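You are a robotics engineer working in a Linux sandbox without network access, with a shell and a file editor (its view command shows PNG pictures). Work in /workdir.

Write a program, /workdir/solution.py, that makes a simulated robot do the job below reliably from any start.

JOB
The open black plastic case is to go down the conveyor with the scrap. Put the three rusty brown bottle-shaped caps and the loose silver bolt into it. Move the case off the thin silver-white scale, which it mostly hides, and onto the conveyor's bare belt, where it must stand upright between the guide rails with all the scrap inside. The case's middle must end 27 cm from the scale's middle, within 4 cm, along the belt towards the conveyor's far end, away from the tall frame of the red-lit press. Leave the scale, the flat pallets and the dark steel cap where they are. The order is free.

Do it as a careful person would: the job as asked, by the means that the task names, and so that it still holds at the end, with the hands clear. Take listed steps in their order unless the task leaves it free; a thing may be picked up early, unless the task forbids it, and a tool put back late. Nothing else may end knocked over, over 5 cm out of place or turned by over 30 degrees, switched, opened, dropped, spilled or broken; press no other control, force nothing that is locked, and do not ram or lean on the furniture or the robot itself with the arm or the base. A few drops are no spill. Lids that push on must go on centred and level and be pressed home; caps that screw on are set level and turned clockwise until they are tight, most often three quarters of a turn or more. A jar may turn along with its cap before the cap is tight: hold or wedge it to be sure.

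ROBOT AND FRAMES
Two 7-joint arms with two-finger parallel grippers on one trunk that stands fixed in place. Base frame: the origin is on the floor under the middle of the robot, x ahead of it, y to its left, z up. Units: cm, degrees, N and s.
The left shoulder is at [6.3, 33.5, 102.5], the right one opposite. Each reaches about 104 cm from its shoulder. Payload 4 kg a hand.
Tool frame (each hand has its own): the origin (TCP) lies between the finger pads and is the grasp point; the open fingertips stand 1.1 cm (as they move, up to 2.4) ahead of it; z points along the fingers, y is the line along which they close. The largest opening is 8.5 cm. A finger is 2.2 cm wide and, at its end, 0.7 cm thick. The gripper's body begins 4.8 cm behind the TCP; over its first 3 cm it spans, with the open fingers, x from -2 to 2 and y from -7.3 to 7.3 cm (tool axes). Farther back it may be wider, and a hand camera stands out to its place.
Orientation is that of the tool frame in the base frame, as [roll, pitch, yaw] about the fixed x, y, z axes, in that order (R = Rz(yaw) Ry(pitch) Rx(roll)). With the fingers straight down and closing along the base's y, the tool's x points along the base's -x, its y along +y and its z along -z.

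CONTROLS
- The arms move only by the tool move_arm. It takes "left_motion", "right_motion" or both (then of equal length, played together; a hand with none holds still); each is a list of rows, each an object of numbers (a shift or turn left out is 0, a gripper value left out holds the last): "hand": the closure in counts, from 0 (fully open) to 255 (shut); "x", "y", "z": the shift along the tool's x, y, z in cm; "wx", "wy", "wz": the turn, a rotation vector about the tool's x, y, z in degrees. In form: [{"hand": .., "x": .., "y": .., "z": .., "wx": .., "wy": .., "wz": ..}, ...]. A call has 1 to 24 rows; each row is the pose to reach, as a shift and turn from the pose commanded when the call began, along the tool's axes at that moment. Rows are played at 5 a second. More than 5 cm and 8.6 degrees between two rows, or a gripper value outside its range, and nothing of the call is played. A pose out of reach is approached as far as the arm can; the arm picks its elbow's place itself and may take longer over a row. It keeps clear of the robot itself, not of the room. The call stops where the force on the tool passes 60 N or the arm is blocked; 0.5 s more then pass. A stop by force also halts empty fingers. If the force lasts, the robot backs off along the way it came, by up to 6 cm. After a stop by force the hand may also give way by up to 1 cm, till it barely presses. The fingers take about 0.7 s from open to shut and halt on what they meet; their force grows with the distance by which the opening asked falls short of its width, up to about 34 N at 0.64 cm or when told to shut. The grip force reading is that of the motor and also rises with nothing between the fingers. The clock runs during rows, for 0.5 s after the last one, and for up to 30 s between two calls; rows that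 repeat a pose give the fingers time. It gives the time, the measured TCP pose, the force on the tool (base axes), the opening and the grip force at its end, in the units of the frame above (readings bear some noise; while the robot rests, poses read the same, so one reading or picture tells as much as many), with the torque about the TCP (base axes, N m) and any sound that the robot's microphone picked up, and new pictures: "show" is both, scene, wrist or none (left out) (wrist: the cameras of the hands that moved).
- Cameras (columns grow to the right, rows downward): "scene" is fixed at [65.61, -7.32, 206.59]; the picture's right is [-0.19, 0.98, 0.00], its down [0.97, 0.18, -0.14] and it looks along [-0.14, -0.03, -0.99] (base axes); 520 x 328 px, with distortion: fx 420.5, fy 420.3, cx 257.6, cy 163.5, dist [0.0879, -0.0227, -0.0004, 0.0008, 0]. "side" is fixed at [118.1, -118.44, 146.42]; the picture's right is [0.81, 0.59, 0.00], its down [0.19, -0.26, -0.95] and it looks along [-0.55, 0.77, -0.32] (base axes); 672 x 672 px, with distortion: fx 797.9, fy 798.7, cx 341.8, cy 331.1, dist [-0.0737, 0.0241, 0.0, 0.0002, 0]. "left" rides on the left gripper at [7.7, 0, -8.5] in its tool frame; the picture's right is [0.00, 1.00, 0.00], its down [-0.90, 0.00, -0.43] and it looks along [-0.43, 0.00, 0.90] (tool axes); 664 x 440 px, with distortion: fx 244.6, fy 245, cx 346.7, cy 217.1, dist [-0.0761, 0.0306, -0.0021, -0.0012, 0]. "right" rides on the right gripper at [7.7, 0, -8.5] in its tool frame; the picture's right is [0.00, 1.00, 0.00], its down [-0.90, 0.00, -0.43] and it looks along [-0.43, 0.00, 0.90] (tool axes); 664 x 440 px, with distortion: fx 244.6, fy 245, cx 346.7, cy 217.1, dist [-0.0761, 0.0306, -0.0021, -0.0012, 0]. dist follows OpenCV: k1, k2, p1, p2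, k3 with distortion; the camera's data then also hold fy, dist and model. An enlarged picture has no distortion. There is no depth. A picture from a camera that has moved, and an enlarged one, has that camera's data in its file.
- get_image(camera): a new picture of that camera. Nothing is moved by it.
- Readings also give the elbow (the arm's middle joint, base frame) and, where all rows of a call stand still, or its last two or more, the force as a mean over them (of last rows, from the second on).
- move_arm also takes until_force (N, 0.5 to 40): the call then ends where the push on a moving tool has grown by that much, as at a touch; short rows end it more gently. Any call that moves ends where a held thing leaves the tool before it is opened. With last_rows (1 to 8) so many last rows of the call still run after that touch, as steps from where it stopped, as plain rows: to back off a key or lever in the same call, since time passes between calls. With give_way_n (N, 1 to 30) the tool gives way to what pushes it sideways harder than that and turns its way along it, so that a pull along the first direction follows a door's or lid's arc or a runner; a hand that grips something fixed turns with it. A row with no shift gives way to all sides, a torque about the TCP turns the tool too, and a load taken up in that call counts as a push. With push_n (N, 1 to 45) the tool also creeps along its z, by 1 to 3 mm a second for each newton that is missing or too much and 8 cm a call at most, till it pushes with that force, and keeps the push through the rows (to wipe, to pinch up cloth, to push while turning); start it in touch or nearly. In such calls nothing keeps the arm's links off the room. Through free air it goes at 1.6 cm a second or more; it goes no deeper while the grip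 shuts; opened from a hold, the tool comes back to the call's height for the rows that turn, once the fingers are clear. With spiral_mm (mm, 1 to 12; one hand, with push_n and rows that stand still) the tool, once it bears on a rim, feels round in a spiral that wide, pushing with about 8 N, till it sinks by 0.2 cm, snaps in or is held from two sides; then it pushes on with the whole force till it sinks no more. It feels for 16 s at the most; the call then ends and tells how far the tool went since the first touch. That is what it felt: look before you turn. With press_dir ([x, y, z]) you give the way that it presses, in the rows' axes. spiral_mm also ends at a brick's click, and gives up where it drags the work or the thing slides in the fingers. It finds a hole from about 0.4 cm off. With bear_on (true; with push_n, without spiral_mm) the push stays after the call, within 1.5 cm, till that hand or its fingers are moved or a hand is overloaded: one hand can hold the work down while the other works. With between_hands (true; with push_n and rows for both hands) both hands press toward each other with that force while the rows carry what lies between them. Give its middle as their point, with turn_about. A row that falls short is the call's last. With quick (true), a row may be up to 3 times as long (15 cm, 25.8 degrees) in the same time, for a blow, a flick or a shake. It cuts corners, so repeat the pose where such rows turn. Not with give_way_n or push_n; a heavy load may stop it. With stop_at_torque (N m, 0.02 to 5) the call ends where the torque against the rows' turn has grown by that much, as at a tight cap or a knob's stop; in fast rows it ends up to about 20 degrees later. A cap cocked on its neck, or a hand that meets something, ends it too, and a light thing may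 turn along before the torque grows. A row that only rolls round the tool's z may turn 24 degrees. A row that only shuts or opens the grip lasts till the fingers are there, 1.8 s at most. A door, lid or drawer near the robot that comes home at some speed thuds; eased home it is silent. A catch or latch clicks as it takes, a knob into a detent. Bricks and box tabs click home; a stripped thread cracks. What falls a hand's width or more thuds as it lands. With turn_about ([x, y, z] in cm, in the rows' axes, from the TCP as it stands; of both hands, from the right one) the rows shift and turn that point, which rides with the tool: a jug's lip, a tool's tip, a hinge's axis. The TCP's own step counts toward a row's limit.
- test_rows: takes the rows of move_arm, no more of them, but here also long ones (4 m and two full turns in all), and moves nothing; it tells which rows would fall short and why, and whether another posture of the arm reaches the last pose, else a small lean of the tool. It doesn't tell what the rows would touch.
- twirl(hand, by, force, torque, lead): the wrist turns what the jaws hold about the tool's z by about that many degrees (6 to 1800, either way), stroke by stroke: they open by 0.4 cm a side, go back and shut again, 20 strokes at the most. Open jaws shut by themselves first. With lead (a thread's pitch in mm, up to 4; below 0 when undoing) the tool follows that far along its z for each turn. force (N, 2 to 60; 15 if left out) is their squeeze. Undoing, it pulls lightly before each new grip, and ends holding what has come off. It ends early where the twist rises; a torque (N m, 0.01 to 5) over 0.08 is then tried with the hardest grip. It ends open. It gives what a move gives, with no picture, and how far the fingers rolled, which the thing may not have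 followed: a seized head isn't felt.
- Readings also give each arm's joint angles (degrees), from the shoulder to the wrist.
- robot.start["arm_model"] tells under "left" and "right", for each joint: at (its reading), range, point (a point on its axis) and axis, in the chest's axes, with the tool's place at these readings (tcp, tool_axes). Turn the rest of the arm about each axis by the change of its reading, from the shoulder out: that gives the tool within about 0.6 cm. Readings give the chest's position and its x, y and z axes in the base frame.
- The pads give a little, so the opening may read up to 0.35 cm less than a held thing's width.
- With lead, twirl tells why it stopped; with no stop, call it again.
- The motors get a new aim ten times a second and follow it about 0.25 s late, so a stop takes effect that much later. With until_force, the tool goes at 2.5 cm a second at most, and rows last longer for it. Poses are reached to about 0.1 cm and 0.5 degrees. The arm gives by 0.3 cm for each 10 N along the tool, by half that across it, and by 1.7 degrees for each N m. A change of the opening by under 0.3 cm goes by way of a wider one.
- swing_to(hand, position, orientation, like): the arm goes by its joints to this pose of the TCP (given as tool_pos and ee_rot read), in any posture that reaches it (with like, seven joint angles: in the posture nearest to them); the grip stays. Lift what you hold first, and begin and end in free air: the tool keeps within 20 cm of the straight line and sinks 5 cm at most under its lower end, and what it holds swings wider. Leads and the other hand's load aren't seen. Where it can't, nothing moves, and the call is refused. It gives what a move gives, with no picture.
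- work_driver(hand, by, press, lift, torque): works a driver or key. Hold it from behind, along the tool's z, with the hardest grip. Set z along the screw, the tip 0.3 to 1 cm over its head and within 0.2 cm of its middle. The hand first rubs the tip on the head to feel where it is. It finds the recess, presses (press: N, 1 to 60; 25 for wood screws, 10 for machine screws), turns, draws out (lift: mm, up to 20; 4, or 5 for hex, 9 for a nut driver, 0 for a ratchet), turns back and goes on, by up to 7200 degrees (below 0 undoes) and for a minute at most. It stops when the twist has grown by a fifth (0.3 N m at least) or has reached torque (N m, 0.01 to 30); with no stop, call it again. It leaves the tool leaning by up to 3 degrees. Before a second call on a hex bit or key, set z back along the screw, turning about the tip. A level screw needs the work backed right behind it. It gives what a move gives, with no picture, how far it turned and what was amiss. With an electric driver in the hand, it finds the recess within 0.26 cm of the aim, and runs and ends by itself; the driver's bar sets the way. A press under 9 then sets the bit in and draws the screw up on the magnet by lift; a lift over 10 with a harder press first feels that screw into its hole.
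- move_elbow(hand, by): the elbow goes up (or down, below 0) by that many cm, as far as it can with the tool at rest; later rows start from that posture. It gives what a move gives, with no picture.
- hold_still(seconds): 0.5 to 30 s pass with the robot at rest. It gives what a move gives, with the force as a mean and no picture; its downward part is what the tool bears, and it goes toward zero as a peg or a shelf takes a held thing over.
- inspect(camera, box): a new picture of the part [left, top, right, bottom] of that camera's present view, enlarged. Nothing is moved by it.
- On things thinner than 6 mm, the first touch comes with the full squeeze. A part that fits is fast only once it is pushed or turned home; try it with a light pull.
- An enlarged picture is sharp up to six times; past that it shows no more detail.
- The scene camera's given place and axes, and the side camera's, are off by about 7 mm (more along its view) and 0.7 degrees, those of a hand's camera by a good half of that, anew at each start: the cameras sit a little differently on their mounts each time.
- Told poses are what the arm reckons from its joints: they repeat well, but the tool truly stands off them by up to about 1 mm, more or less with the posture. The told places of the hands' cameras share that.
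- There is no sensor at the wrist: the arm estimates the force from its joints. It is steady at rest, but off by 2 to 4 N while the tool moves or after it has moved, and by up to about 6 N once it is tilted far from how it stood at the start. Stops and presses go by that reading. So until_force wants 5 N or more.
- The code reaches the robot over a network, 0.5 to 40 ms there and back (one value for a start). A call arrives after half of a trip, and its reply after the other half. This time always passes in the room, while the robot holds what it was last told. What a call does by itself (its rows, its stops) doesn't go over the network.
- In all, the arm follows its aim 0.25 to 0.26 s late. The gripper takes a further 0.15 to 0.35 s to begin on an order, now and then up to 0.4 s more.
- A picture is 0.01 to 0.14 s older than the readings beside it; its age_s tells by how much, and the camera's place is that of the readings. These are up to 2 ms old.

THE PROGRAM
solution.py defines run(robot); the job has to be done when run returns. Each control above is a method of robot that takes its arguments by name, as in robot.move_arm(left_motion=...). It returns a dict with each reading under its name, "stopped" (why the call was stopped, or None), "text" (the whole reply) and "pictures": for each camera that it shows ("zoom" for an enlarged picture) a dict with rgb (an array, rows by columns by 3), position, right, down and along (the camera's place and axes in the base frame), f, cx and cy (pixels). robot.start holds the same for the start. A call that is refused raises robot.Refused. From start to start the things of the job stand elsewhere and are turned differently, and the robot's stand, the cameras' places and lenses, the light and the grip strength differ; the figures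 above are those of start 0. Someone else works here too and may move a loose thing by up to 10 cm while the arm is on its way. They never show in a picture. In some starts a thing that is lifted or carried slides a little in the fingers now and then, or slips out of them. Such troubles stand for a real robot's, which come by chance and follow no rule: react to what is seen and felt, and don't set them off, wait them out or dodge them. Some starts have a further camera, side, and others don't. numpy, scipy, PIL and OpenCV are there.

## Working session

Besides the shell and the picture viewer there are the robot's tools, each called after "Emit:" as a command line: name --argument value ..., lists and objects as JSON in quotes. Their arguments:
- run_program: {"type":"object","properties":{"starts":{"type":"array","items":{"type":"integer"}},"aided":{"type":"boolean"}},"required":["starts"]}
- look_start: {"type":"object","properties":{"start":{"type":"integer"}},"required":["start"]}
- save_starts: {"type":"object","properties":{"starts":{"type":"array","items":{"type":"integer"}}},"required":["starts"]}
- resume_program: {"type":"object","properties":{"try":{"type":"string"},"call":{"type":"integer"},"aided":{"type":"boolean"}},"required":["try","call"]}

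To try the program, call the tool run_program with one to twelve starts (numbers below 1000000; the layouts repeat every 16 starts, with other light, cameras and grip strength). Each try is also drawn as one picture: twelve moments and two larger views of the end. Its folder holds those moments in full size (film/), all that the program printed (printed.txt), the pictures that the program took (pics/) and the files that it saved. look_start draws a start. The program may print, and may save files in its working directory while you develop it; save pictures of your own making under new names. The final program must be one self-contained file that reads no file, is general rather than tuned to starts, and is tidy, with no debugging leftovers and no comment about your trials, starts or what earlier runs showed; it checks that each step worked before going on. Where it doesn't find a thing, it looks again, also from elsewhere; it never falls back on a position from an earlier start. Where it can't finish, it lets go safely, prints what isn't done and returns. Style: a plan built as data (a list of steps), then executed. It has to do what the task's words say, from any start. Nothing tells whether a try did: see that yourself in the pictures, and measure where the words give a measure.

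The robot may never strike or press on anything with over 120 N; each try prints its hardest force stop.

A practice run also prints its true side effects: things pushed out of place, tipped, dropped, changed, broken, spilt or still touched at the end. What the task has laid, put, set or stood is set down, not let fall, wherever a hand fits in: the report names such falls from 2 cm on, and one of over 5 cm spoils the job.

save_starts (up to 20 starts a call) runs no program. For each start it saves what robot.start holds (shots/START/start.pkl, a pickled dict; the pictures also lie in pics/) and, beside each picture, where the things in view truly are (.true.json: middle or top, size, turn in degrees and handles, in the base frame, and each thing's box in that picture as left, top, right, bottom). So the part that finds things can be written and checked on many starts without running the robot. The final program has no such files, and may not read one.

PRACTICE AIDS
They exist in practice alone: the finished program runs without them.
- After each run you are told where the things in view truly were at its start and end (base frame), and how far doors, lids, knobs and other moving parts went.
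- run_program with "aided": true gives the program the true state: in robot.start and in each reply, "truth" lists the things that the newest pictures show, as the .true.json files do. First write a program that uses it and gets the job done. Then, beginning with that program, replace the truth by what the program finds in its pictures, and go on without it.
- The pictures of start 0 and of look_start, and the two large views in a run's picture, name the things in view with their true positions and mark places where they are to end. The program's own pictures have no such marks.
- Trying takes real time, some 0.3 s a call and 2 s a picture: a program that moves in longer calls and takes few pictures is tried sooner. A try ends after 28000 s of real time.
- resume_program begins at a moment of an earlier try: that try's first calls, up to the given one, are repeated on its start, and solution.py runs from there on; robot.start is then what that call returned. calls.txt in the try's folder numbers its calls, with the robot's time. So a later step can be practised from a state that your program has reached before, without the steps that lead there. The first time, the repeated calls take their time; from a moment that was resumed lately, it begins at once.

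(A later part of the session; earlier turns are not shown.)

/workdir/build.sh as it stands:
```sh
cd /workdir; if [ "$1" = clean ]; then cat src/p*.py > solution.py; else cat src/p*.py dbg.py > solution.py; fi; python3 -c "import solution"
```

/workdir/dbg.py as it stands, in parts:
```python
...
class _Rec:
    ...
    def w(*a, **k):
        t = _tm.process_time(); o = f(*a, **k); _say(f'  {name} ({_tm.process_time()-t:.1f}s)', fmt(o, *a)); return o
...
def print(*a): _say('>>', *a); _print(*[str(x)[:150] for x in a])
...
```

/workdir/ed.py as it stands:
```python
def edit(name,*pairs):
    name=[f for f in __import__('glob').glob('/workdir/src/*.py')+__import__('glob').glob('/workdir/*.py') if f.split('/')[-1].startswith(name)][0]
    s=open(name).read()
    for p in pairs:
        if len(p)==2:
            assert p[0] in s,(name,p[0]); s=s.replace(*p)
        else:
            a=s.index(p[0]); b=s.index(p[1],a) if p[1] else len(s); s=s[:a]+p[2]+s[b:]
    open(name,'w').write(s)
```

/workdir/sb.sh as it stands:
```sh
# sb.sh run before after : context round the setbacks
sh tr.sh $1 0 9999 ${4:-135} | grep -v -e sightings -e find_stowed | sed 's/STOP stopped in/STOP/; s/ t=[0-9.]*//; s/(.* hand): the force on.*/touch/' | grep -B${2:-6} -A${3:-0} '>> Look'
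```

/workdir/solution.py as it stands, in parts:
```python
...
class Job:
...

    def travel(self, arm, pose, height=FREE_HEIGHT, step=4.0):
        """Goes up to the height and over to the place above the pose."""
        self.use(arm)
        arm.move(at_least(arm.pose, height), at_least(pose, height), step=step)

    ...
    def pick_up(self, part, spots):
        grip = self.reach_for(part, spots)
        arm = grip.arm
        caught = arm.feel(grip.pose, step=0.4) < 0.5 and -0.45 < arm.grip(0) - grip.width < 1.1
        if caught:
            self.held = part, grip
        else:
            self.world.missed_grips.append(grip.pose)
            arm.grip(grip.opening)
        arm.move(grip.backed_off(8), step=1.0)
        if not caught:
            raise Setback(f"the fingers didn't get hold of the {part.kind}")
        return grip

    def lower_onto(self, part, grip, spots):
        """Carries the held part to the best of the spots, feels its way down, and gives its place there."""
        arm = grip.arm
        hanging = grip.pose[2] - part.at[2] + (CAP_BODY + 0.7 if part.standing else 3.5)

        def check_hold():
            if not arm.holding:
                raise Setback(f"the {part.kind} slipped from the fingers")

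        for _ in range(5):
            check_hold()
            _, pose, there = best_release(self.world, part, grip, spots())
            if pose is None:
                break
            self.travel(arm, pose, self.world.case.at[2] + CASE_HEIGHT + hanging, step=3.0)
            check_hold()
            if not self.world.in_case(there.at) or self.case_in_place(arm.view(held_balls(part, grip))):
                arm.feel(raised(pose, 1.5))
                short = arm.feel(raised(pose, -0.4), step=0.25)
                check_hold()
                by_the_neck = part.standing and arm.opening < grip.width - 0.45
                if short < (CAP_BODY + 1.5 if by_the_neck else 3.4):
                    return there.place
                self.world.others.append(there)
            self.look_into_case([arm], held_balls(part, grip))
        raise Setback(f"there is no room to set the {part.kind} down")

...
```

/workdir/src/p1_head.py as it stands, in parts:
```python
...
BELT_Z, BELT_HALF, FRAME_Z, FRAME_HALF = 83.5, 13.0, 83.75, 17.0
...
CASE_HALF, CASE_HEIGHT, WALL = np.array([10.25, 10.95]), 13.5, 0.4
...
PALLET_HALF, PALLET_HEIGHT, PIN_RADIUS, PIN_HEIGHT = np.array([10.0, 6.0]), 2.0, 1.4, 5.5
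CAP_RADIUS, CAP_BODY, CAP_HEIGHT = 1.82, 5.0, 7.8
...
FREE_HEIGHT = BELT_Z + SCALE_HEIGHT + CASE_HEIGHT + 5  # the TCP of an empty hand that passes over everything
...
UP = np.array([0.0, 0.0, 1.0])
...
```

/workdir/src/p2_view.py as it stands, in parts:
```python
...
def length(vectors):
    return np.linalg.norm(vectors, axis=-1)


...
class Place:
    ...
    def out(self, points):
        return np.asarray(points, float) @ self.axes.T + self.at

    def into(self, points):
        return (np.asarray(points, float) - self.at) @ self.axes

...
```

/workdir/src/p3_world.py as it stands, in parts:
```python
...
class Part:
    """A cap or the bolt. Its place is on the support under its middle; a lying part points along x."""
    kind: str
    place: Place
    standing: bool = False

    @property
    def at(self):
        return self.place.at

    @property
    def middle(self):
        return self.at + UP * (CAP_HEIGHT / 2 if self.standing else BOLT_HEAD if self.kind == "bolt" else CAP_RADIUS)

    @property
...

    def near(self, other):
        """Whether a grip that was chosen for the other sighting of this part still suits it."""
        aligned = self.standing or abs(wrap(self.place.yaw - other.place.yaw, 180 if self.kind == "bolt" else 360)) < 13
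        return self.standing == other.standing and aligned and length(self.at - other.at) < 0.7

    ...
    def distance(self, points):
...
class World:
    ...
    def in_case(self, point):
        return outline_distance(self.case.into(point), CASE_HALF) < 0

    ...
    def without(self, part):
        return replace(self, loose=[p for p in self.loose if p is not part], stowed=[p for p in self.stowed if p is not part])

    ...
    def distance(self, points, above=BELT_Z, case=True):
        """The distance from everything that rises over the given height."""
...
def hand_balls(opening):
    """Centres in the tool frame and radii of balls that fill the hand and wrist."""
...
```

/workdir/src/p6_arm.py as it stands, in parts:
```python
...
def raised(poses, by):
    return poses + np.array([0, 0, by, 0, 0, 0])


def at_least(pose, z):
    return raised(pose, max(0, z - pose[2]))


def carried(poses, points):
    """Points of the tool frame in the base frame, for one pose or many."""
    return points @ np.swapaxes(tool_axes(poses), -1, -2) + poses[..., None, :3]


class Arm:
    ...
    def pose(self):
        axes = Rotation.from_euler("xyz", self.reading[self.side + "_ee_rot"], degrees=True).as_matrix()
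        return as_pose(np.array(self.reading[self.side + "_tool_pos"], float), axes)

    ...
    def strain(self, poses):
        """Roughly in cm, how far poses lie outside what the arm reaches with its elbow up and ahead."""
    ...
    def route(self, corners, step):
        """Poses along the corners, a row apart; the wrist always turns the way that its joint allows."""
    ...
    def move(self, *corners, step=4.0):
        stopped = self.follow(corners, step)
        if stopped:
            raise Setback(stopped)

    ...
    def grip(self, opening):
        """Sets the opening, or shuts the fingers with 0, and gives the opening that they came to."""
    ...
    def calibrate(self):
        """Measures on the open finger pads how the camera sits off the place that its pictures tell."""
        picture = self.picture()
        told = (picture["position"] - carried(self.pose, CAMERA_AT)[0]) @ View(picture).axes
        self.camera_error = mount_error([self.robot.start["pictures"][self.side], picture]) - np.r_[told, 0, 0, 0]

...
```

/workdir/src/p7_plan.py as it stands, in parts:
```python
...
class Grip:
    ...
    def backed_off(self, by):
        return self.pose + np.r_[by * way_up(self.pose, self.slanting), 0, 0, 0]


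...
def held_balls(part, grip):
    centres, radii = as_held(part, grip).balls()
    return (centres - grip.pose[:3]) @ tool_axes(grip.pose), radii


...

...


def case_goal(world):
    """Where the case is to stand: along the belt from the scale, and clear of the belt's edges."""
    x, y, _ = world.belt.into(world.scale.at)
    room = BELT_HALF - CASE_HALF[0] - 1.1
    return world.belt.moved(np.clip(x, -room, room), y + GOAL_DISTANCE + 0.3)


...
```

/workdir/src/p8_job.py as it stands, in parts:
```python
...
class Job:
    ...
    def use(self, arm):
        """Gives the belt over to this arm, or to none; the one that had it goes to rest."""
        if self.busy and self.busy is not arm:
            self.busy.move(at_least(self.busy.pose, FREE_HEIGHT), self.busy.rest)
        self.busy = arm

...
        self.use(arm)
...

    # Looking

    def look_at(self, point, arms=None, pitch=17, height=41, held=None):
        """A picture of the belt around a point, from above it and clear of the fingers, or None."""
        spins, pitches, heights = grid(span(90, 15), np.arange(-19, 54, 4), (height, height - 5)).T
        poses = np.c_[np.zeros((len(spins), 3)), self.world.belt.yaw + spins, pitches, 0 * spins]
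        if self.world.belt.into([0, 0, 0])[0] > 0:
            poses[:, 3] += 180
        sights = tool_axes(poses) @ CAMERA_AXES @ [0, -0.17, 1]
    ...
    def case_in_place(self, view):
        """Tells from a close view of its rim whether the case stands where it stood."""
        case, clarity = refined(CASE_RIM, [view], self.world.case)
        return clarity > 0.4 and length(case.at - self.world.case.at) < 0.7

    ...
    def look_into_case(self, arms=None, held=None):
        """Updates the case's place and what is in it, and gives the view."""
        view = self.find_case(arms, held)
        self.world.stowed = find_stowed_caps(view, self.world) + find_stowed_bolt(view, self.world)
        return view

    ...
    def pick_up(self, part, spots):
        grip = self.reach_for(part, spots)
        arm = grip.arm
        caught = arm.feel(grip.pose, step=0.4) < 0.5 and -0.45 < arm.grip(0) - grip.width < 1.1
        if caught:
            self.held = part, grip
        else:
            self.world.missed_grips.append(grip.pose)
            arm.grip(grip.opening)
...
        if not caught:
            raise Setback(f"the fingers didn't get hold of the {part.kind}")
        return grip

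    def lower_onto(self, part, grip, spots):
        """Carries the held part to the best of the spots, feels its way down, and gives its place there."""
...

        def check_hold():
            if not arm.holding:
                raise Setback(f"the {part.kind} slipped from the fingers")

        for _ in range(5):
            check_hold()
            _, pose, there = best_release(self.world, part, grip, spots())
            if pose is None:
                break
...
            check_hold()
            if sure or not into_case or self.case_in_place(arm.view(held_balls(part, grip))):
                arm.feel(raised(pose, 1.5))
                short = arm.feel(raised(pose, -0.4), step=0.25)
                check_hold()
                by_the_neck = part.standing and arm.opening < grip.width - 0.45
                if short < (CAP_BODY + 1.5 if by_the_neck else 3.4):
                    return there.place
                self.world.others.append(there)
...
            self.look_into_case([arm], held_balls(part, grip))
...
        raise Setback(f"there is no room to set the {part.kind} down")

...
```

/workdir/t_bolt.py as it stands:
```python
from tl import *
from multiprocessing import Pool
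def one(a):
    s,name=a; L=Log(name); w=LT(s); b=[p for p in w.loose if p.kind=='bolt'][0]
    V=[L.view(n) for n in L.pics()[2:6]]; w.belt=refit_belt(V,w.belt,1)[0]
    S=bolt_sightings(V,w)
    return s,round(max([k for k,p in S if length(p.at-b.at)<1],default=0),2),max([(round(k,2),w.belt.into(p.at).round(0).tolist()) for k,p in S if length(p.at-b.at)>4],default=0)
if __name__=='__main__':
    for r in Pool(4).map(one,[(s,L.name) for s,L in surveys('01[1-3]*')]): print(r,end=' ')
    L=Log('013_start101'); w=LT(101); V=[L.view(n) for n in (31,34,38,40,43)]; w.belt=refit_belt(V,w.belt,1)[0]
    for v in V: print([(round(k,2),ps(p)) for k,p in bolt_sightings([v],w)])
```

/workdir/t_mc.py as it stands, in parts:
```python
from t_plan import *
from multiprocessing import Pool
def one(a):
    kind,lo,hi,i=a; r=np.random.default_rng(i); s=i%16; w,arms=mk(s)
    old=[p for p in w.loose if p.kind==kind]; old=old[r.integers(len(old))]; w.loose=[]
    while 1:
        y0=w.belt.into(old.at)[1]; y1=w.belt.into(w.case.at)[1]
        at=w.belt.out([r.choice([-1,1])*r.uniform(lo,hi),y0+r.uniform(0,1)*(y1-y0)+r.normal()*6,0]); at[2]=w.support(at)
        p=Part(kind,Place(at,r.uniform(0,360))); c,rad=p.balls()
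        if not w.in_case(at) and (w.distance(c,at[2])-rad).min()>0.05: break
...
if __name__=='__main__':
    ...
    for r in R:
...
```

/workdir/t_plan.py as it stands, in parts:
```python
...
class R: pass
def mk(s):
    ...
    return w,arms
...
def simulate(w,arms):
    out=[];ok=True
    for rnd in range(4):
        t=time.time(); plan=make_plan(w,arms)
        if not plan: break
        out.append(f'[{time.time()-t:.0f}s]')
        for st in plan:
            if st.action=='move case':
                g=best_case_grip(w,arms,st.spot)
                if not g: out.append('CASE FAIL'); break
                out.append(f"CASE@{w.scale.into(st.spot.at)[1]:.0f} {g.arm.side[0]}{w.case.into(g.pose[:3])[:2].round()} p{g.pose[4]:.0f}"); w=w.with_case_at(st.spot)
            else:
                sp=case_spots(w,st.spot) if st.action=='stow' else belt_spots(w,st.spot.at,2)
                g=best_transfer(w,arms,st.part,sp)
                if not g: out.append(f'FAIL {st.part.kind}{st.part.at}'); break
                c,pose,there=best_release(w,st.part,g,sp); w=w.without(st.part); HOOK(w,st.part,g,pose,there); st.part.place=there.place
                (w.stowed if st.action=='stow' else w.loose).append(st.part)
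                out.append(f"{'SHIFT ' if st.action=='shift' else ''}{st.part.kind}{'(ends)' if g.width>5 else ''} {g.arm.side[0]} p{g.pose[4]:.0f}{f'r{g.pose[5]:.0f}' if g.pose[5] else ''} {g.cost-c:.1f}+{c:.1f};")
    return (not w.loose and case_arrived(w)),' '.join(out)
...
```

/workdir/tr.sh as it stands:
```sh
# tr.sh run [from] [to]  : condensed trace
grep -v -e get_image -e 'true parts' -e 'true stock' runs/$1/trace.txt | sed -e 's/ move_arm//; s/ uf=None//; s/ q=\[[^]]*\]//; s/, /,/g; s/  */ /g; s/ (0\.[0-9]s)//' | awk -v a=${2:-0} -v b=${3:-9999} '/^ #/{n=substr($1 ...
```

```bash
cd /workdir
cat > x.py <<'E'
from ed import edit
edit('p7',('''def case_goal(world):''','''def carry_route(world, part, grip, start, end):
    """Poses that take the held part to above the end: low and by the belt's middle, where a fall does least harm."""
    belt, world = world.belt, world.without(part)
    (x, y, up), (_, end_y, _) = belt.into([start[:3], end[:3]])
    onward = np.sign(end_y - y) * np.clip(abs(end_y - y) - 26, 0, 9)
    inward = np.r_[belt.out([np.clip(x, -2, 2), y + onward, up]), start[3:]]
    corners = [start] + [inward] * int(abs(x) > 4 and abs(end_y - y) > 12) + [raised(end, start[2] - end[2])]
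    poses = np.r_[[start], grip.arm.route(corners, 2.5)]
    (centres, radii), hand = held_balls(part, grip), hand_balls(grip.width)
    points = np.concatenate([carried(poses, hand[0]), carried(poses, centres), carried(poses, centres) - part.slack * UP], 1)
    radii, rises = np.r_[hand[1] + 0.7, radii, radii], np.arange(0.0, 22.0)
    gaps = np.array([(world.distance(points + rise * UP, BELT_Z + PALLET_HEIGHT) - radii).min(1) for rise in rises])
    needed = ((gaps < 1.3) * (rises[:, None] + 1)).max(0)
    poses[:, 2] += np.maximum.accumulate(np.maximum(needed, np.r_[needed[1:], 0]))
    return [*poses, at_least(end, poses[-1, 2])]


def case_goal(world):'''))
edit('p3',('''    def near(self, other):''','''    @property
    def slack(self):
        """How much lower the part may hang if it slides or swings in the fingers."""
        return CAP_BODY - 0.7 if self.standing else 2.0

    def near(self, other):'''))
edit('p8',("        arm.move(grip.backed_off(8), step=1.0)\n        if not caught","        arm.move(grip.backed_off(3.5 if caught and not grip.slanting else 8), step=1.0)\n        if not caught"),
('''        arm = grip.arm
        hanging = grip''','''        def check_hold''','''        arm, sure = grip.arm, False

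'''),
('''            self.travel(arm, pose, self.world.case.at[2] + CASE_HEIGHT + hanging, step=3.0)
            check_hold()
            if not self.world.in_case(there.at) or self.case_in_place(''','''            into_case = self.world.in_case(there.at)
            above = raised(pose, CASE_HEIGHT + part.slack + 1 if into_case else 3.5)
            arm.move(*carry_route(self.world, part, grip, arm.pose, above), step=3.0)
            check_hold()
            if sure or not into_case or self.case_in_place('''),
('''            self.look_into_case([arm], held_balls(part, grip))
        raise''','''            before = self.world.case
            self.look_into_case([arm], held_balls(part, grip))
            sure = length(self.world.case.at - before.at) < 0.7
        raise'''),
('''    def travel(self, arm, pose, height=FREE_HEIGHT, step=4.0):''','''    # Looking''','''    def travel(self, arm, pose):
        """Goes up clear of everything and over to the place above the pose."""
        self.use(arm)
        arm.move(at_least(arm.pose, FREE_HEIGHT), at_least(pose, FREE_HEIGHT))

'''))
edit('t_plan.py',("w=w.without(st.part); st.part.place=there.place","w=w.without(st.part); HOOK(w,st.part,g,pose,there); st.part.place=there.place"),("def simulate(","HOOK=lambda *a:0\ndef simulate("))
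E
python3 x.py; cat > x.py <<'E'
import t_plan
from t_plan import *
def hook(w,part,g,pose,there):
    t=time.time(); R=np.array(carry_route(w,part,g,g.backed_off(8 if g.slanting else 3.5),raised(pose,CASE_HEIGHT+part.slack+1 if w.in_case(there.at) else 3.5))); t=time.time()-t
    P=g.arm.route(R,3.0); hb=hand_balls(g.width); pb=held_balls(part,g)
    gap=lambda b:(w.distance(carried(P,b[0]),85.5)-b[1]).min()
    B=w.belt.into(R[:,:3])-[0,w.belt.into(w.case.at)[1],g.pose[2]-part.at[2]]
    print(f"  {part.kind} {t:.2f}s rows {len(P)} gap {gap(hb):.1f} {gap(pb):.1f} strain {g.arm.strain(P).max():.1f}",' '.join(f"{x:.0f},{y:.0f},{z:.0f}" for x,y,z in B[np.linspace(0,len(B)-1,8).astype(int)]))
t_plan.HOOK=hook
for s in (0,3,5,6,8,13): print(s,simulate(*mk(s))[0])
E
python3 x.py
```

```text
  cap 0.01s rows 22 gap 2.3 4.6 strain -0.2 4,43,4 3,39,4 2,34,4 2,27,4 1,22,10 1,15,20 0,10,22 0,6,22
  bolt 0.01s rows 17 gap 2.4 4.0 strain -1.0 -5,22,4 -3,22,4 -2,19,10 -2,14,18 -2,9,18 -2,4,18 -1,-1,18 -1,-3,18
  cap 0.01s rows 26 gap 4.5 4.9 strain -0.2 -6,-47,4 -3,-41,4 -1,-34,4 1,-27,4 2,-20,12 4,-13,20 5,-6,20 6,-1,20
  cap 0.01s rows 17 gap 3.3 2.8 strain -2.5 -1,30,6 -1,28,6 -0,23,6 0,18,12 1,14,20 2,9,20 2,4,20 3,2,20
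0 True
  cap 0.01s rows 22 gap 2.8 3.5 strain -1.2 9,28,4 4,28,4 1,25,4 0,21,10 -0,18,12 -1,13,22 -2,9,22 -3,6,22
  bolt 0.02s rows 17 gap 4.0 3.9 strain -0.0 -11,-25,8 -7,-25,8 -2,-25,8 -3,-20,14 -3,-15,18 -4,-10,18 -4,-5,18 -5,-3,18
  cap 0.01s rows 20 gap 4.2 3.6 strain -0.1 8,33,6 5,30,10 2,28,10 3,23,10 4,16,18 5,11,20 6,7,20 7,2,20
  cap 0.01s rows 27 gap 4.3 5.1 strain -0.5 -7,-50,4 -4,-44,4 -2,-38,4 -1,-31,4 0,-23,4 1,-16,18 2,-9,20 3,-1,20
3 True
  bolt 0.01s rows 18 gap 4.0 4.2 strain -1.6 -9,26,4 -7,26,4 -2,26,4 -2,21,8 -3,17,18 -3,12,20 -4,7,20 -4,5,20
  cap 0.01s rows 30 gap 3.3 4.1 strain -2.3 4,35,4 3,28,4 2,21,4 1,15,20 0,10,22 -0,4,22 -1,-2,22 -1,-7,22
  cap 0.01s rows 21 gap 3.3 2.3 strain -0.2 -7,30,6 -4,28,6 -1,25,6 0,19,6 1,15,18 3,9,20 4,5,20 5,1,20
  cap 0.02s rows 29 gap 3.9 4.7 strain -1.0 -8,-47,4 -5,-42,4 -2,-33,4 -2,-26,4 -2,-17,18 -2,-10,20 -1,-0,20 -1,7,20
5 True
  bolt 0.01s rows 20 gap 3.6 3.4 strain -0.2 -8,29,4 -4,29,4 -2,27,4 -2,22,10 -2,17,14 -2,12,20 -2,8,20 -2,5,20
  cap 0.01s rows 26 gap 4.0 5.4 strain -0.0 5,-49,4 3,-42,4 2,-35,4 3,-28,4 3,-21,10 4,-13,20 4,-6,20 5,-1,20
  cap 0.01s rows 18 gap 4.6 4.7 strain -0.1 1,27,10 0,23,10 0,18,12 -0,13,20 -0,8,20 -1,3,20 -1,-2,20 -1,-7,20
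  cap 0.01s rows 12 gap 2.0 2.6 strain -4.5 8,16,12 6,16,12 4,16,12 2,13,20 1,11,20 1,6,20 0,4,20 -0,1,20
6 True
  bolt 0.01s rows 28 gap 2.1 2.5 strain -6.1 10,19,4 4,19,4 2,17,12 2,15,18 3,12,20 3,9,20 3,6,20 3,4,20
  cap 0.01s rows 24 gap 3.6 3.1 strain -3.5 11,33,4 8,30,4 3,25,4 2,21,6 4,14,22 5,10,22 6,3,22 7,-2,22
  cap 0.01s rows 25 gap 3.6 3.7 strain -0.8 10,-50,6 7,-46,6 2,-41,6 1,-33,6 1,-26,6 0,-19,10 -1,-12,20 -1,-7,20
  cap 0.01s rows 16 gap 3.7 3.6 strain -0.7 4,31,10 3,27,10 2,24,10 2,20,10 1,16,12 0,12,20 -1,9,20 -1,7,20
8 True
  bolt 0.01s rows 17 gap 2.3 3.6 strain -3.8 8,27,4 6,27,4 2,27,4 1,23,8 -0,18,14 -1,13,20 -3,8,20 -3,6,20
  cap 0.01s rows 23 gap 3.5 4.3 strain -1.2 -7,27,4 -5,23,4 -2,17,14 -2,13,22 -2,7,22 -2,3,22 -1,-3,22 -1,-7,22
  cap 0.01s rows 26 gap 3.9 4.2 strain -0.0 -6,-49,4 -3,-42,4 -1,-35,4 -1,-28,4 0,-21,6 1,-14,20 2,-7,20 3,-2,20
  cap 0.01s rows 20 gap 4.1 4.3 strain -0.0 5,35,10 3,31,10 2,26,10 -0,19,10 -1,14,20 -3,7,20 -5,3,20 -6,-2,20
13 True
```

```bash
cd /workdir && cat > x.py <<'E'
from ed import edit
edit('p7',("world.distance(points + rise * UP, BELT_Z + PALLET_HEIGHT)","world.distance(points + rise * UP)"))
E
python3 x.py; sh build.sh; python3 t_plan.py | cut -c1-170
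```

```text
0 True [3s] cap r p34 1.6+1.4; CASE@27 r[-10.   0.] p10 bolt l p0 1.4+0.8; cap r p26 1.0+0.6; cap l p10 0.2+1.2;
1 True [2s] bolt r p0 0.2+1.7; CASE@27 r[-10.   0.] p-0 cap r p18 0.6+1.0; cap l p10 0.2+0.5; cap l p-12 0.9+0.7;
2 True [2s] cap r p18 0.7+1.6; CASE@27 r[-10.   0.] p-0 bolt l p10r-9 1.9+0.3; cap r p18 0.6+1.1; cap l p10 0.2+1.3;
3 True [13s] cap r p34 1.4+1.4; CASE@36 l[-10.   0.] p-10 bolt(ends) l p-14 4.7+1.1; CASE@27 l[-10.  -0.] p-0 cap l p10 0.2+0.4; cap r p26 1.1+0.9;
4 True [2s] bolt l p40 2.1+2.0; cap r p10 0.4+1.8; CASE@27 r[-10.   0.] p-0 cap l p10 0.2+0.7; cap r p10 1.0+2.0;
5 True [2s] bolt r p-10 0.5+1.0; cap r p10 0.6+1.8; CASE@27 r[-10.   0.] p-0 cap l p18 0.6+0.8; cap r p18 0.6+0.8;
6 True [3s] bolt r p20r9 2.3+1.4; CASE@27 r[-10.   0.] p-10 cap r p26 1.0+1.0; cap l p18 0.6+0.6; cap l p26 1.6+1.5;
7 True [3s] bolt r p-10r9 1.9+1.1; cap r p10 0.3+1.8; CASE@27 r[-10.   0.] p-0 cap r p18 0.6+0.4; cap l p10 0.2+1.3;
8 True [1s] bolt l p0 0.0+2.0; cap l p10 0.2+0.6; CASE@27 l[10.  0.] p-0 cap l p26 1.1+0.2; cap l p10 0.2+0.3;
9 True [2s] bolt r p-10 0.5+1.0; cap r p18 0.7+1.6; CASE@27 r[-10.   0.] p-0 cap l p18 0.6+0.3; cap r p18 0.6+0.7;
10 True [2s] bolt r p0 1.1+1.2; cap r p10 0.2+1.6; CASE@27 r[-10.   0.] p-0 cap l p10 0.2+0.9; cap r p18 0.6+0.9;
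11 True [2s] bolt r p30r-9 3.8+1.3; cap r p10 0.2+1.8; CASE@27 r[-10.   0.] p-0 cap l p18 0.6+0.5; cap r p18 0.6+1.7;
12 True [2s] bolt r p20 1.0+1.9; cap r p34 1.4+1.7; CASE@27 r[-10.   0.] p10 cap l p10 0.2+0.5; cap r p34 1.8+0.5;
13 True [2s] bolt r p-10r9 2.1+1.2; cap r p0 0.3+1.7; CASE@27 r[-10.   0.] p-0 cap r p10 0.2+1.0; cap l p0 0.3+1.1;
14 True [2s] cap r p10 0.2+1.6; bolt r p0 0.0+1.7; CASE@27 r[-10.   0.] p-0 cap l p18 0.6+0.5; cap r p10 0.2+1.2;
15 True [2s] bolt r p20 1.0+1.4; cap r p10 0.2+1.7; CASE@27 r[-10.   0.] p-0 cap r p18 0.6+0.5; cap l p18 0.6+0.3;
```

Emit:
run_program --starts '[101,111,112,113,114,115,116,118,120,122,123,124]' --aided true

```text
start 101: the program ran to its end; ended at 277 s after 122 calls; force stops 0; side effects: none; picture: runs/016_start101/film.png
truly, at the start (base frame, cm): rusty cap middle [57.9, -50.5, 87.4], turned -131.0 degrees; left reject bin middle [65.5, -33.3, 92.1], turned 0.0 degrees; rusty cap middle [57.4, 26.8, 89.4], turned -78.0 degrees; rusty cap middle [69.4, 2.9, 87.4], turned -96.0 degrees; bolt middle [56.0, -6.5, 84.4], turned 147.0 degrees; side conveyor middle [56.9, -6.3, 45.2], turned 0.0 degrees
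truly, at the end (base frame, cm): rusty cap middle [68.8, 2.3, 87.8], turned -90.0 degrees; left reject bin middle [65.0, -3.7, 90.2], turned 1.0 degrees; rusty cap middle [59.0, -3.0, 87.8], turned -119.0 degrees; rusty cap middle [62.9, -10.6, 87.8], turned 156.0 degrees; bolt middle [60.9, 2.2, 84.8], turned 135.0 degrees; side conveyor middle [56.9, -6.3, 45.2], turned 0.0 degrees; stock steel cap middle [58.5, 47.7, 89.4], turned 0.0 degrees; conveyor pallet middle [64.0, 47.2, 86.2], turned 1.0 degrees; conveyor pallet middle [63.6, 65.8, 86.2], turned 1.0 degrees; conveyor pallet middle [66.3, -64.6, 86.2], turned 1.0 degrees; parts scale middle [65.5, -30.4, 84.4], turned 180.0 degrees; conveyor pallet middle [64.4, 28.5, 86.2], turned 1.0 degrees; parts scale tare button middle [60.0, -21.8, 85.4], slid to -0.0 (shut 0.0, open 0.2)
truly, parts that move: parts scale tare button slides from 0 (shut) to 2 (open) mm: 1.9 at the start, -0 to 2 on the way, -0 at the end
Done: the case stands at its goal with all the scrap in it.

start 111: the program ran to its end; ended at 275 s after 121 calls; force stops 0; side effects: none; picture: runs/016_start111/film.png
truly, at the start (base frame, cm): rusty cap middle [57.3, -48.7, 87.4], turned 72.0 degrees; left reject bin middle [65.5, -28.7, 92.1], turned 0.0 degrees; rusty cap middle [59.8, 36.2, 89.4], turned 59.0 degrees; rusty cap middle [57.1, 1.7, 87.4], turned 83.0 degrees; bolt middle [60.3, 19.1, 84.4], turned 57.0 degrees; side conveyor middle [56.9, -1.3, 45.2], turned 0.0 degrees
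truly, at the end (base frame, cm): rusty cap middle [64.9, 6.6, 87.8], turned 103.0 degrees; left reject bin middle [65.0, 0.6, 90.2], turned 1.0 degrees; rusty cap middle [70.9, 3.6, 87.8], turned 74.0 degrees; rusty cap middle [64.0, -5.6, 87.8], turned -22.0 degrees; bolt middle [60.6, 5.8, 84.8], turned 120.0 degrees; side conveyor middle [56.9, -1.3, 45.2], turned 0.0 degrees; stock steel cap middle [58.5, 52.2, 89.4], turned 0.0 degrees; conveyor pallet middle [64.0, 51.7, 86.2], turned 1.0 degrees; conveyor pallet middle [66.3, -60.1, 86.2], turned 1.0 degrees; conveyor pallet middle [64.4, 33.1, 86.2], turned 1.0 degrees; conveyor pallet middle [63.6, 70.3, 86.2], turned 1.0 degrees; parts scale middle [65.5, -25.8, 84.4], turned 180.0 degrees; parts scale tare button middle [60.0, -17.2, 85.4], slid to -0.0 (shut 0.0, open 0.2); conveyor pallet middle [66.7, -78.7, 86.2], turned 1.0 degrees
truly, parts that move: parts scale tare button slides from 0 (shut) to 2 (open) mm: 1.9 at the start, -0 to 2 on the way, -0 at the end
Done: the case stands at its goal with all the scrap in it.

start 112: the program ran to its end; ended at 279 s after 123 calls; force stops 0; side effects: none; picture: runs/016_start112/film.png
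truly, at the start (base frame, cm): rusty cap middle [59.9, -37.0, 87.4], turned -58.0 degrees; left reject bin middle [68.3, -19.9, 92.1], turned 0.0 degrees; rusty cap middle [62.8, 40.3, 89.4], turned 75.0 degrees; rusty cap middle [68.8, 24.5, 87.4], turned -128.0 degrees; bolt middle [59.4, 31.9, 84.4], turned 164.0 degrees; side conveyor middle [56.9, 3.7, 45.2], turned 0.0 degrees
truly, at the end (base frame, cm): rusty cap middle [72.0, 9.8, 87.8], turned -76.0 degrees; left reject bin middle [66.8, 9.6, 90.2], turned 1.0 degrees; rusty cap middle [67.7, 12.6, 87.8], turned 31.0 degrees; rusty cap middle [63.7, 16.4, 87.8], turned -70.0 degrees; bolt middle [64.1, 7.4, 84.8], turned 151.0 degrees; side conveyor middle [56.9, 3.7, 45.2], turned 0.0 degrees; stock steel cap middle [61.3, 61.0, 89.4], turned 0.0 degrees; conveyor pallet middle [67.2, 41.9, 86.2], turned 1.0 degrees; conveyor pallet middle [69.1, -51.2, 86.2], turned 1.0 degrees; conveyor pallet middle [66.8, 60.5, 86.2], turned 1.0 degrees; conveyor pallet middle [69.5, -69.9, 86.2], turned 1.0 degrees; conveyor pallet middle [66.4, 79.2, 86.2], turned 1.0 degrees
truly, parts that move: parts scale tare button slides from 0 (shut) to 2 (open) mm: 1.9 at the start, -0 to 2 on the way, -0 at the end
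Done: the case stands at its goal with all the scrap in it.

start 113: the program ran to its end; ended at 328 s after 145 calls; force stops 0; side effects: none; picture: runs/016_start113/film.png
truly, at the start (base frame, cm): rusty cap middle [62.9, -36.6, 87.4], turned -61.0 degrees; left reject bin middle [65.5, -20.3, 92.1], turned 0.0 degrees; rusty cap middle [60.6, 45.5, 89.4], turned 156.0 degrees; rusty cap middle [64.1, 26.1, 87.4], turned -177.0 degrees; bolt middle [60.0, 5.8, 84.4], turned -164.0 degrees; side conveyor middle [56.9, -1.3, 45.2], turned 0.0 degrees
truly, at the end (base frame, cm): rusty cap middle [64.9, 16.2, 87.8], turned -61.0 degrees; left reject bin middle [65.0, 9.1, 90.2], turned 1.0 degrees; rusty cap middle [71.9, 12.2, 87.8], turned 174.0 degrees; rusty cap middle [62.1, 5.0, 87.8], turned -177.0 degrees; bolt middle [60.8, 14.0, 84.8], turned -60.0 degrees; side conveyor middle [56.9, -1.3, 45.2], turned 0.0 degrees; stock steel cap middle [58.5, 60.7, 89.4], turned 0.0 degrees; conveyor pallet middle [66.3, -51.6, 86.2], turned 1.0 degrees; conveyor pallet middle [64.4, 41.6, 86.2], turned 1.0 degrees; conveyor pallet middle [64.0, 60.2, 86.2], turned 1.0 degrees; conveyor pallet middle [66.7, -70.2, 86.2], turned 1.0 degrees; conveyor pallet middle [63.6, 78.8, 86.2], turned 1.0 degrees
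truly, parts that move: parts scale tare button slides from 0 (shut) to 2 (open) mm: 1.9 at the start, -0 to 2 on the way, -0 at the end
Looking again: the fingers didn't get hold of the bolt
Done: the case stands at its goal with all the scrap in it.

start 114: the program ran to its end; ended at 289 s after 127 calls; force stops 0; side effects: none; picture: runs/016_start114/film.png
truly, at the start (base frame, cm): rusty cap middle [57.9, -39.5, 87.4], turned -14.0 degrees; left reject bin middle [65.5, -21.8, 92.1], turned 0.0 degrees; rusty cap middle [72.8, 38.9, 89.4], turned 6.0 degrees; rusty cap middle [65.0, 14.0, 87.4], turned -171.0 degrees; bolt middle [59.4, 25.2, 84.4], turned 167.0 degrees; side conveyor middle [56.9, -1.3, 45.2], turned 0.0 degrees
truly, at the end (base frame, cm): rusty cap middle [68.3, 7.5, 87.8], turned 1.0 degrees; left reject bin middle [65.2, 7.6, 90.2], turned 1.0 degrees; rusty cap middle [63.2, 9.4, 87.8], turned -45.0 degrees; rusty cap middle [64.3, 1.4, 87.8], turned 69.0 degrees; bolt middle [63.2, 14.6, 84.8], turned -132.0 degrees; side conveyor middle [56.9, -1.3, 45.2], turned 0.0 degrees; stock steel cap middle [58.5, 59.1, 89.4], turned 0.0 degrees; conveyor pallet middle [66.3, -53.1, 86.2], turned 1.0 degrees; conveyor pallet middle [64.4, 40.0, 86.2], turned 1.0 degrees; conveyor pallet middle [64.0, 58.6, 86.2], turned 1.0 degrees; conveyor pallet middle [66.7, -71.8, 86.2], turned 1.0 degrees; conveyor pallet middle [63.6, 77.3, 86.2], turned 1.0 degrees; parts scale middle [65.5, -18.9, 84.4], turned 180.0 degrees
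truly, parts that move: parts scale tare button slides from 0 (shut) to 2 (open) mm: 1.9 at the start, -0 to 2 on the way, -0 at the end
Done: the case stands at its goal with all the scrap in it.

start 115: the program ran to its end; ended at 318 s after 139 calls; force stops 0; side effects: none; picture: runs/016_start115/film.png
truly, at the start (base frame, cm): rusty cap middle [58.6, -35.8, 87.4], turned -162.0 degrees; left reject bin middle [65.5, -16.4, 92.1], turned 0.0 degrees; rusty cap middle [72.5, 46.5, 89.4], turned -105.0 degrees; rusty cap middle [74.3, 13.2, 87.4], turned 42.0 degrees; bolt middle [53.6, -2.1, 84.4], turned -92.0 degrees; side conveyor middle [56.9, 3.7, 45.2], turned 0.0 degrees
truly, at the end (base frame, cm): rusty cap middle [64.2, 12.9, 87.8], turned -147.0 degrees; left reject bin middle [65.1, 12.9, 90.2], turned 1.0 degrees; rusty cap middle [72.0, 15.9, 87.8], turned -120.0 degrees; rusty cap middle [62.0, 19.8, 87.8], turned 132.0 degrees; bolt middle [60.1, 10.6, 84.8], turned -62.0 degrees; side conveyor middle [56.9, 3.7, 45.2], turned 0.0 degrees; stock steel cap middle [58.5, 64.5, 89.4], turned 0.0 degrees; conveyor pallet middle [64.4, 45.4, 86.2], turned 1.0 degrees; conveyor pallet middle [66.3, -47.7, 86.2], turned 1.0 degrees; conveyor pallet middle [64.0, 64.0, 86.2], turned 1.0 degrees; conveyor pallet middle [66.7, -66.4, 86.2], turned 1.0 degrees
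truly, parts that move: parts scale tare button slides from 0 (shut) to 2 (open) mm: 1.9 at the start, -0 to 2 on the way, -0 at the end
Done: the case stands at its goal with all the scrap in it.

start 116: the program ran to its end; ended at 288 s after 123 calls; force stops 0; side effects: none; picture: runs/016_start116/film.png
truly, at the start (base frame, cm): rusty cap middle [72.7, -40.9, 87.4], turned 42.0 degrees; left reject bin middle [65.5, -22.6, 92.1], turned 0.0 degrees; rusty cap middle [66.0, 35.0, 89.4], turned 10.0 degrees; rusty cap middle [68.6, -3.4, 87.4], turned 81.0 degrees; bolt middle [67.1, 9.9, 84.4], turned 128.0 degrees; side conveyor middle [56.9, -1.3, 45.2], turned 0.0 degrees
truly, at the end (base frame, cm): rusty cap middle [63.0, 7.8, 87.8], turned 72.0 degrees; left reject bin middle [65.2, 7.0, 90.2], turned 1.0 degrees; rusty cap middle [68.2, 9.9, 87.8], turned 11.0 degrees; rusty cap middle [63.9, 14.8, 87.8], turned -160.0 degrees; bolt middle [66.3, 1.8, 84.8], turned 120.0 degrees; side conveyor middle [56.9, -1.3, 45.2], turned 0.0 degrees; stock steel cap middle [58.5, 58.3, 89.4], turned 0.0 degrees; conveyor pallet middle [66.3, -53.9, 86.2], turned 1.0 degrees; conveyor pallet middle [64.0, 57.8, 86.2], turned 1.0 degrees; conveyor pallet middle [64.4, 39.2, 86.2], turned 1.0 degrees; conveyor pallet middle [66.7, -72.6, 86.2], turned 1.0 degrees; conveyor pallet middle [63.6, 76.5, 86.2], turned 1.0 degrees; parts scale middle [65.5, -19.7, 84.4], turned 180.0 degrees
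truly, parts that move: parts scale tare button slides from 0 (shut) to 2 (open) mm: 1.9 at the start, -0 to 2 on the way, -0 at the end
Done: the case stands at its goal with all the scrap in it.

start 118: the program ran to its end; ended at 286 s after 125 calls; force stops 0; side effects: none; picture: runs/016_start118/film.png
truly, at the start (base frame, cm): rusty cap middle [76.0, -42.3, 87.4], turned 29.0 degrees; left reject bin middle [70.5, -23.3, 92.1], turned 0.0 degrees; rusty cap middle [70.0, 34.2, 89.4], turned 176.0 degrees; rusty cap middle [77.7, 22.4, 87.4], turned -102.0 degrees; bolt middle [62.0, 7.1, 84.4], turned 77.0 degrees; side conveyor middle [61.9, -1.3, 45.2], turned 0.0 degrees
truly, at the end (base frame, cm): rusty cap middle [75.1, 6.1, 87.8], turned 104.0 degrees; left reject bin middle [70.2, 6.0, 90.2], turned 2.0 degrees; rusty cap middle [69.5, -0.1, 87.8], turned 161.0 degrees; rusty cap middle [70.2, 7.8, 87.8], turned -80.0 degrees; bolt middle [68.3, 13.0, 84.8], turned 49.0 degrees; side conveyor middle [61.9, -1.3, 45.2], turned 0.0 degrees; stock steel cap middle [63.5, 57.7, 89.4], turned 0.0 degrees; conveyor pallet middle [69.0, 57.2, 86.2], turned 1.0 degrees; conveyor pallet middle [71.3, -54.6, 86.2], turned 1.0 degrees; conveyor pallet middle [69.4, 38.6, 86.2], turned 1.0 degrees; conveyor pallet middle [71.7, -73.2, 86.2], turned 1.0 degrees; conveyor pallet middle [68.6, 75.8, 86.2], turned 1.0 degrees; parts scale middle [70.5, -20.4, 84.4], turned 180.0 degrees
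truly, parts that move: parts scale tare button slides from 0 (shut) to 2 (open) mm: 1.9 at the start, -0 to 2 on the way, -0 at the end
Done: the case stands at its goal with all the scrap in it.

start 120: the program ran to its end; ended at 262 s after 119 calls; force stops 0; side effects: none; picture: runs/016_start120/film.png
truly, at the start (base frame, cm): rusty cap middle [82.7, 25.4, 87.4], turned 8.0 degrees; left reject bin middle [61.2, 31.4, 92.1], turned 45.0 degrees; rusty cap middle [19.7, 76.6, 89.4], turned -56.0 degrees; rusty cap middle [44.6, 62.6, 87.4], turned 47.0 degrees; bolt middle [53.5, 52.4, 84.4], turned -154.0 degrees; side conveyor middle [41.1, 39.3, 45.2], turned 45.0 degrees; parts scale middle [59.2, 33.4, 84.4], turned -135.0 degrees
truly, at the end (base frame, cm): rusty cap middle [43.5, 46.4, 87.8], turned -67.0 degrees; left reject bin middle [39.9, 51.4, 90.2], turned 46.0 degrees; rusty cap middle [33.9, 56.7, 87.8], turned 28.0 degrees; rusty cap middle [45.5, 55.8, 87.8], turned 46.0 degrees; bolt middle [38.4, 56.8, 84.8], turned 90.0 degrees; side conveyor middle [41.1, 39.3, 45.2], turned 45.0 degrees; parts scale tare button middle [49.2, 35.6, 85.4], slid to -0.0 (shut 0.0, open 0.2); parts scale middle [59.2, 33.4, 84.4], turned -135.0 degrees
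truly, parts that move: parts scale tare button slides from 0 (shut) to 2 (open) mm: 1.9 at the start, -0 to 1.9 on the way, -0 at the end
Done: the case stands at its goal with all the scrap in it.

start 122: the program ran to its end; ended at 270 s after 122 calls; force stops 0; side effects: none; picture: runs/016_start122/film.png
truly, at the start (base frame, cm): rusty cap middle [62.5, -42.9, 87.4], turned 57.0 degrees; left reject bin middle [65.5, -26.5, 92.1], turned 0.0 degrees; rusty cap middle [71.7, 38.5, 89.4], turned -14.0 degrees; rusty cap middle [66.0, -5.1, 87.4], turned 112.0 degrees; bolt middle [56.9, 8.5, 84.4], turned -109.0 degrees; side conveyor middle [56.9, -6.3, 45.2], turned 0.0 degrees
truly, at the end (base frame, cm): rusty cap middle [70.1, 2.9, 87.8], turned -4.0 degrees; left reject bin middle [65.1, 2.8, 90.2], turned 1.0 degrees; rusty cap middle [64.2, -3.2, 87.8], turned -109.0 degrees; rusty cap middle [63.9, 10.8, 87.8], turned -164.0 degrees; bolt middle [61.2, -0.1, 84.8], turned -135.0 degrees; side conveyor middle [56.9, -6.3, 45.2], turned 0.0 degrees; stock steel cap middle [58.5, 54.4, 89.4], turned 0.0 degrees; conveyor pallet middle [64.0, 53.9, 86.2], turned 1.0 degrees; conveyor pallet middle [66.3, -57.9, 86.2], turned 1.0 degrees; conveyor pallet middle [64.4, 35.3, 86.2], turned 1.0 degrees; conveyor pallet middle [63.6, 72.6, 86.2], turned 1.0 degrees; parts scale middle [65.5, -23.6, 84.4], turned 180.0 degrees; conveyor pallet middle [66.7, -76.5, 86.2], turned 1.0 degrees
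truly, parts that move: parts scale tare button slides from 0 (shut) to 2 (open) mm: 1.9 at the start, -0 to 2 on the way, -0 at the end
Done: the case stands at its goal with all the scrap in it.

start 123: the program ran to its end; ended at 274 s after 120 calls; force stops 0; side effects: none; picture: runs/016_start123/film.png
truly, at the start (base frame, cm): rusty cap middle [59.7, -45.9, 87.4], turned -90.0 degrees; left reject bin middle [67.8, -24.9, 92.1], turned 0.0 degrees; rusty cap middle [59.5, 34.8, 89.4], turned 53.0 degrees; rusty cap middle [55.6, 14.3, 87.4], turned -19.0 degrees; bolt middle [74.1, 10.1, 84.4], turned 88.0 degrees; side conveyor middle [56.9, -1.3, 45.2], turned 0.0 degrees
truly, at the end (base frame, cm): rusty cap middle [73.2, 4.7, 87.8], turned 45.0 degrees; left reject bin middle [66.8, 4.5, 90.2], turned 1.0 degrees; rusty cap middle [68.6, 7.6, 87.8], turned 53.0 degrees; rusty cap middle [65.9, -1.5, 87.8], turned -124.0 degrees; bolt middle [63.7, 11.4, 84.8], turned 105.0 degrees; side conveyor middle [56.9, -1.3, 45.2], turned 0.0 degrees; stock steel cap middle [60.7, 56.0, 89.4], turned 0.0 degrees; conveyor pallet middle [66.2, 55.5, 86.2], turned 1.0 degrees; conveyor pallet middle [68.6, -56.2, 86.2], turned 1.0 degrees; conveyor pallet middle [66.6, 36.9, 86.2], turned 1.0 degrees; conveyor pallet middle [65.9, 74.2, 86.2], turned 1.0 degrees; conveyor pallet middle [69.0, -74.9, 86.2], turned 1.0 degrees; parts scale middle [67.8, -22.0, 84.4], turned 180.0 degrees
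truly, parts that move: parts scale tare button slides from 0 (shut) to 2 (open) mm: 1.9 at the start, -0 to 2 on the way, -0 at the end
Done: the case stands at its goal with all the scrap in it.

start 124: the program ran to its end; ended at 331 s after 146 calls; force stops 0; side effects: none; picture: runs/016_start124/film.png
truly, at the start (base frame, cm): rusty cap middle [57.9, -35.9, 87.4], turned 82.0 degrees; left reject bin middle [68.4, -19.9, 92.1], turned 0.0 degrees; rusty cap middle [59.3, 41.9, 89.4], turned 123.0 degrees; rusty cap middle [68.2, 23.7, 87.4], turned 5.0 degrees; bolt middle [66.3, 11.4, 84.4], turned -176.0 degrees; side conveyor middle [56.9, 3.7, 45.2], turned 0.0 degrees
truly, at the end (base frame, cm): rusty cap middle [71.6, 14.5, 87.8], turned -127.0 degrees; left reject bin middle [66.7, 9.5, 90.2], turned 1.0 degrees; rusty cap middle [68.6, 10.4, 87.8], turned -176.0 degrees; rusty cap middle [66.9, 4.4, 87.8], turned -111.0 degrees; bolt middle [64.7, 13.4, 84.8], turned -135.0 degrees; side conveyor middle [56.9, 3.7, 45.2], turned 0.0 degrees; stock steel cap middle [61.4, 61.0, 89.4], turned 0.0 degrees; conveyor pallet middle [67.3, 41.9, 86.2], turned 1.0 degrees; conveyor pallet middle [69.3, -51.2, 86.2], turned 1.0 degrees; conveyor pallet middle [66.9, 60.5, 86.2], turned 1.0 degrees; conveyor pallet middle [69.7, -69.9, 86.2], turned 1.0 degrees; conveyor pallet middle [66.5, 79.2, 86.2], turned 1.0 degrees
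truly, parts that move: parts scale tare button slides from 0 (shut) to 2 (open) mm: 1.9 at the start, -0 to 2 on the way, -0 at the end
Looking again: the fingers didn't get hold of the bolt
Done: the case stands at its goal with all the scrap in it.
```

```bash
cd /workdir && rm -rf runs/016*/pics; for s in 113 124; do sh sb.sh 016_start$s 7 0 120; done; cat > odd.py <<'E'
# odd.py RUNGLOB : one line per try with anomalies
import sys,glob,re
for f in sorted(glob.glob(f'/workdir/runs/{sys.argv[1]}/trace.txt')):
    T=open(f).read()
    ci=[float(x) for x in re.findall(r'CASE_INSIDE.*score (\S+)',T)]; cp=re.findall(r'case_in_place \S+ (\w+) .* (\S+)\n',T)
    F=[max(abs(float(x)) for x in m.split(',')) for m in re.findall(r' F=\[([^]]*)\]',T)]
    tilt=[int(x) for x in re.findall(r'true left reject bin.* (\d+)\n',T)]
    print(f.split('/')[-2],f"inside {min(ci):.2f} rim {min(float(c[1]) for c in cp):.2f} moved {sum(c[0]=='False' for c in cp)} F {max(F):.0f} tilt {max(tilt,default=-1)} sightF {len(re.findall(r'sight .* False',T))} short {T.count('short')}",re.findall(r'SCALE_\w+.*score (\S+)',T))
E
python3 odd.py '016*'
```

```text
 sight True bolt_[60.1 5.8 83.5]17
 reach_for right [60.11 5.79 86.15 17.11 0. 0. ] open 3.6 cost 1.85
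 #21 right rows=17 uf=7.0 p=[60.12,5.75,86.14] F=[-0.3,1.2,-2.3] w=3.65/0.1 
 true bolt [68.7,5.8,84.4] -166.0 0
 #22 right rows=2 p=[60.23,5.79,86.15] F=[0.4,1.0,-1.8] w=0.0/27.5 
 #23 right rows=2 p=[60.23,5.79,86.16] F=[1.4,0.5,-1.6] w=3.61/0.1 
 #24 right rows=8 p=[60.06,5.8,94.18] F=[-0.9,1.2,-0.6] w=3.61/0.0 
>> Looking again: the fingers didn't get hold of the bolt
 sight True bolt_[66.1 11.4 83.5]5
 reach_for right [65.52 11.39 86.29 5.29 20. 0. ] open 3.6 cost 2.96
 #21 right rows=17 uf=7.0 p=[65.55,11.4,86.23] F=[-1.2,-0.9,-0.3] w=3.57/0.0 
 true bolt [61.6,13.7,84.4] -176.0 0
 #22 right rows=2 p=[65.55,11.4,86.23] F=[-1.5,-0.8,-0.3] w=0.0/19.4 
 #23 right rows=2 p=[65.55,11.4,86.23] F=[-1.2,-1.7,0.3] w=3.6/0.1 
 #24 right rows=9 p=[65.51,11.35,94.32] F=[0.8,-0.1,-0.7] w=3.6/0.0 
>> Looking again: the fingers didn't get hold of the bolt
016_start101 inside 0.75 rim 0.53 moved 0 F 10 tilt 2 sightF 0 short 0 ['1.00', '0.98']
016_start111 inside 0.74 rim 0.68 moved 0 F 6 tilt 1 sightF 0 short 0 ['1.00', '0.98']
016_start112 inside 0.78 rim 0.51 moved 0 F 10 tilt 1 sightF 0 short 0 ['1.00', '1.00']
016_start113 inside 0.77 rim 0.71 moved 0 F 8 tilt 1 sightF 0 short 0 ['1.00', '0.99']
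016_start114 inside 0.80 rim 0.60 moved 0 F 8 tilt 2 sightF 0 short 0 ['1.00', '0.97']
016_start115 inside 0.76 rim 0.42 moved 0 F 9 tilt 3 sightF 0 short 0 ['0.99', '0.99']
016_start116 inside 0.23 rim 0.57 moved 0 F 9 tilt 1 sightF 0 short 0 ['1.00', '0.99']
016_start118 inside 0.82 rim 0.56 moved 0 F 6 tilt 1 sightF 0 short 0 ['1.00', '0.98']
016_start120 inside 0.80 rim 0.50 moved 0 F 9 tilt 2 sightF 0 short 0 ['0.97', '0.99']
016_start122 inside 0.80 rim 0.73 moved 0 F 10 tilt 1 sightF 0 short 0 ['0.99', '0.99']
016_start123 inside 0.80 rim 0.68 moved 0 F 10 tilt 2 sightF 0 short 0 ['1.00', '1.00']
016_start124 inside 0.81 rim 0.49 moved 0 F 9 tilt 2 sightF 0 short 0 ['1.00', '1.00']
```

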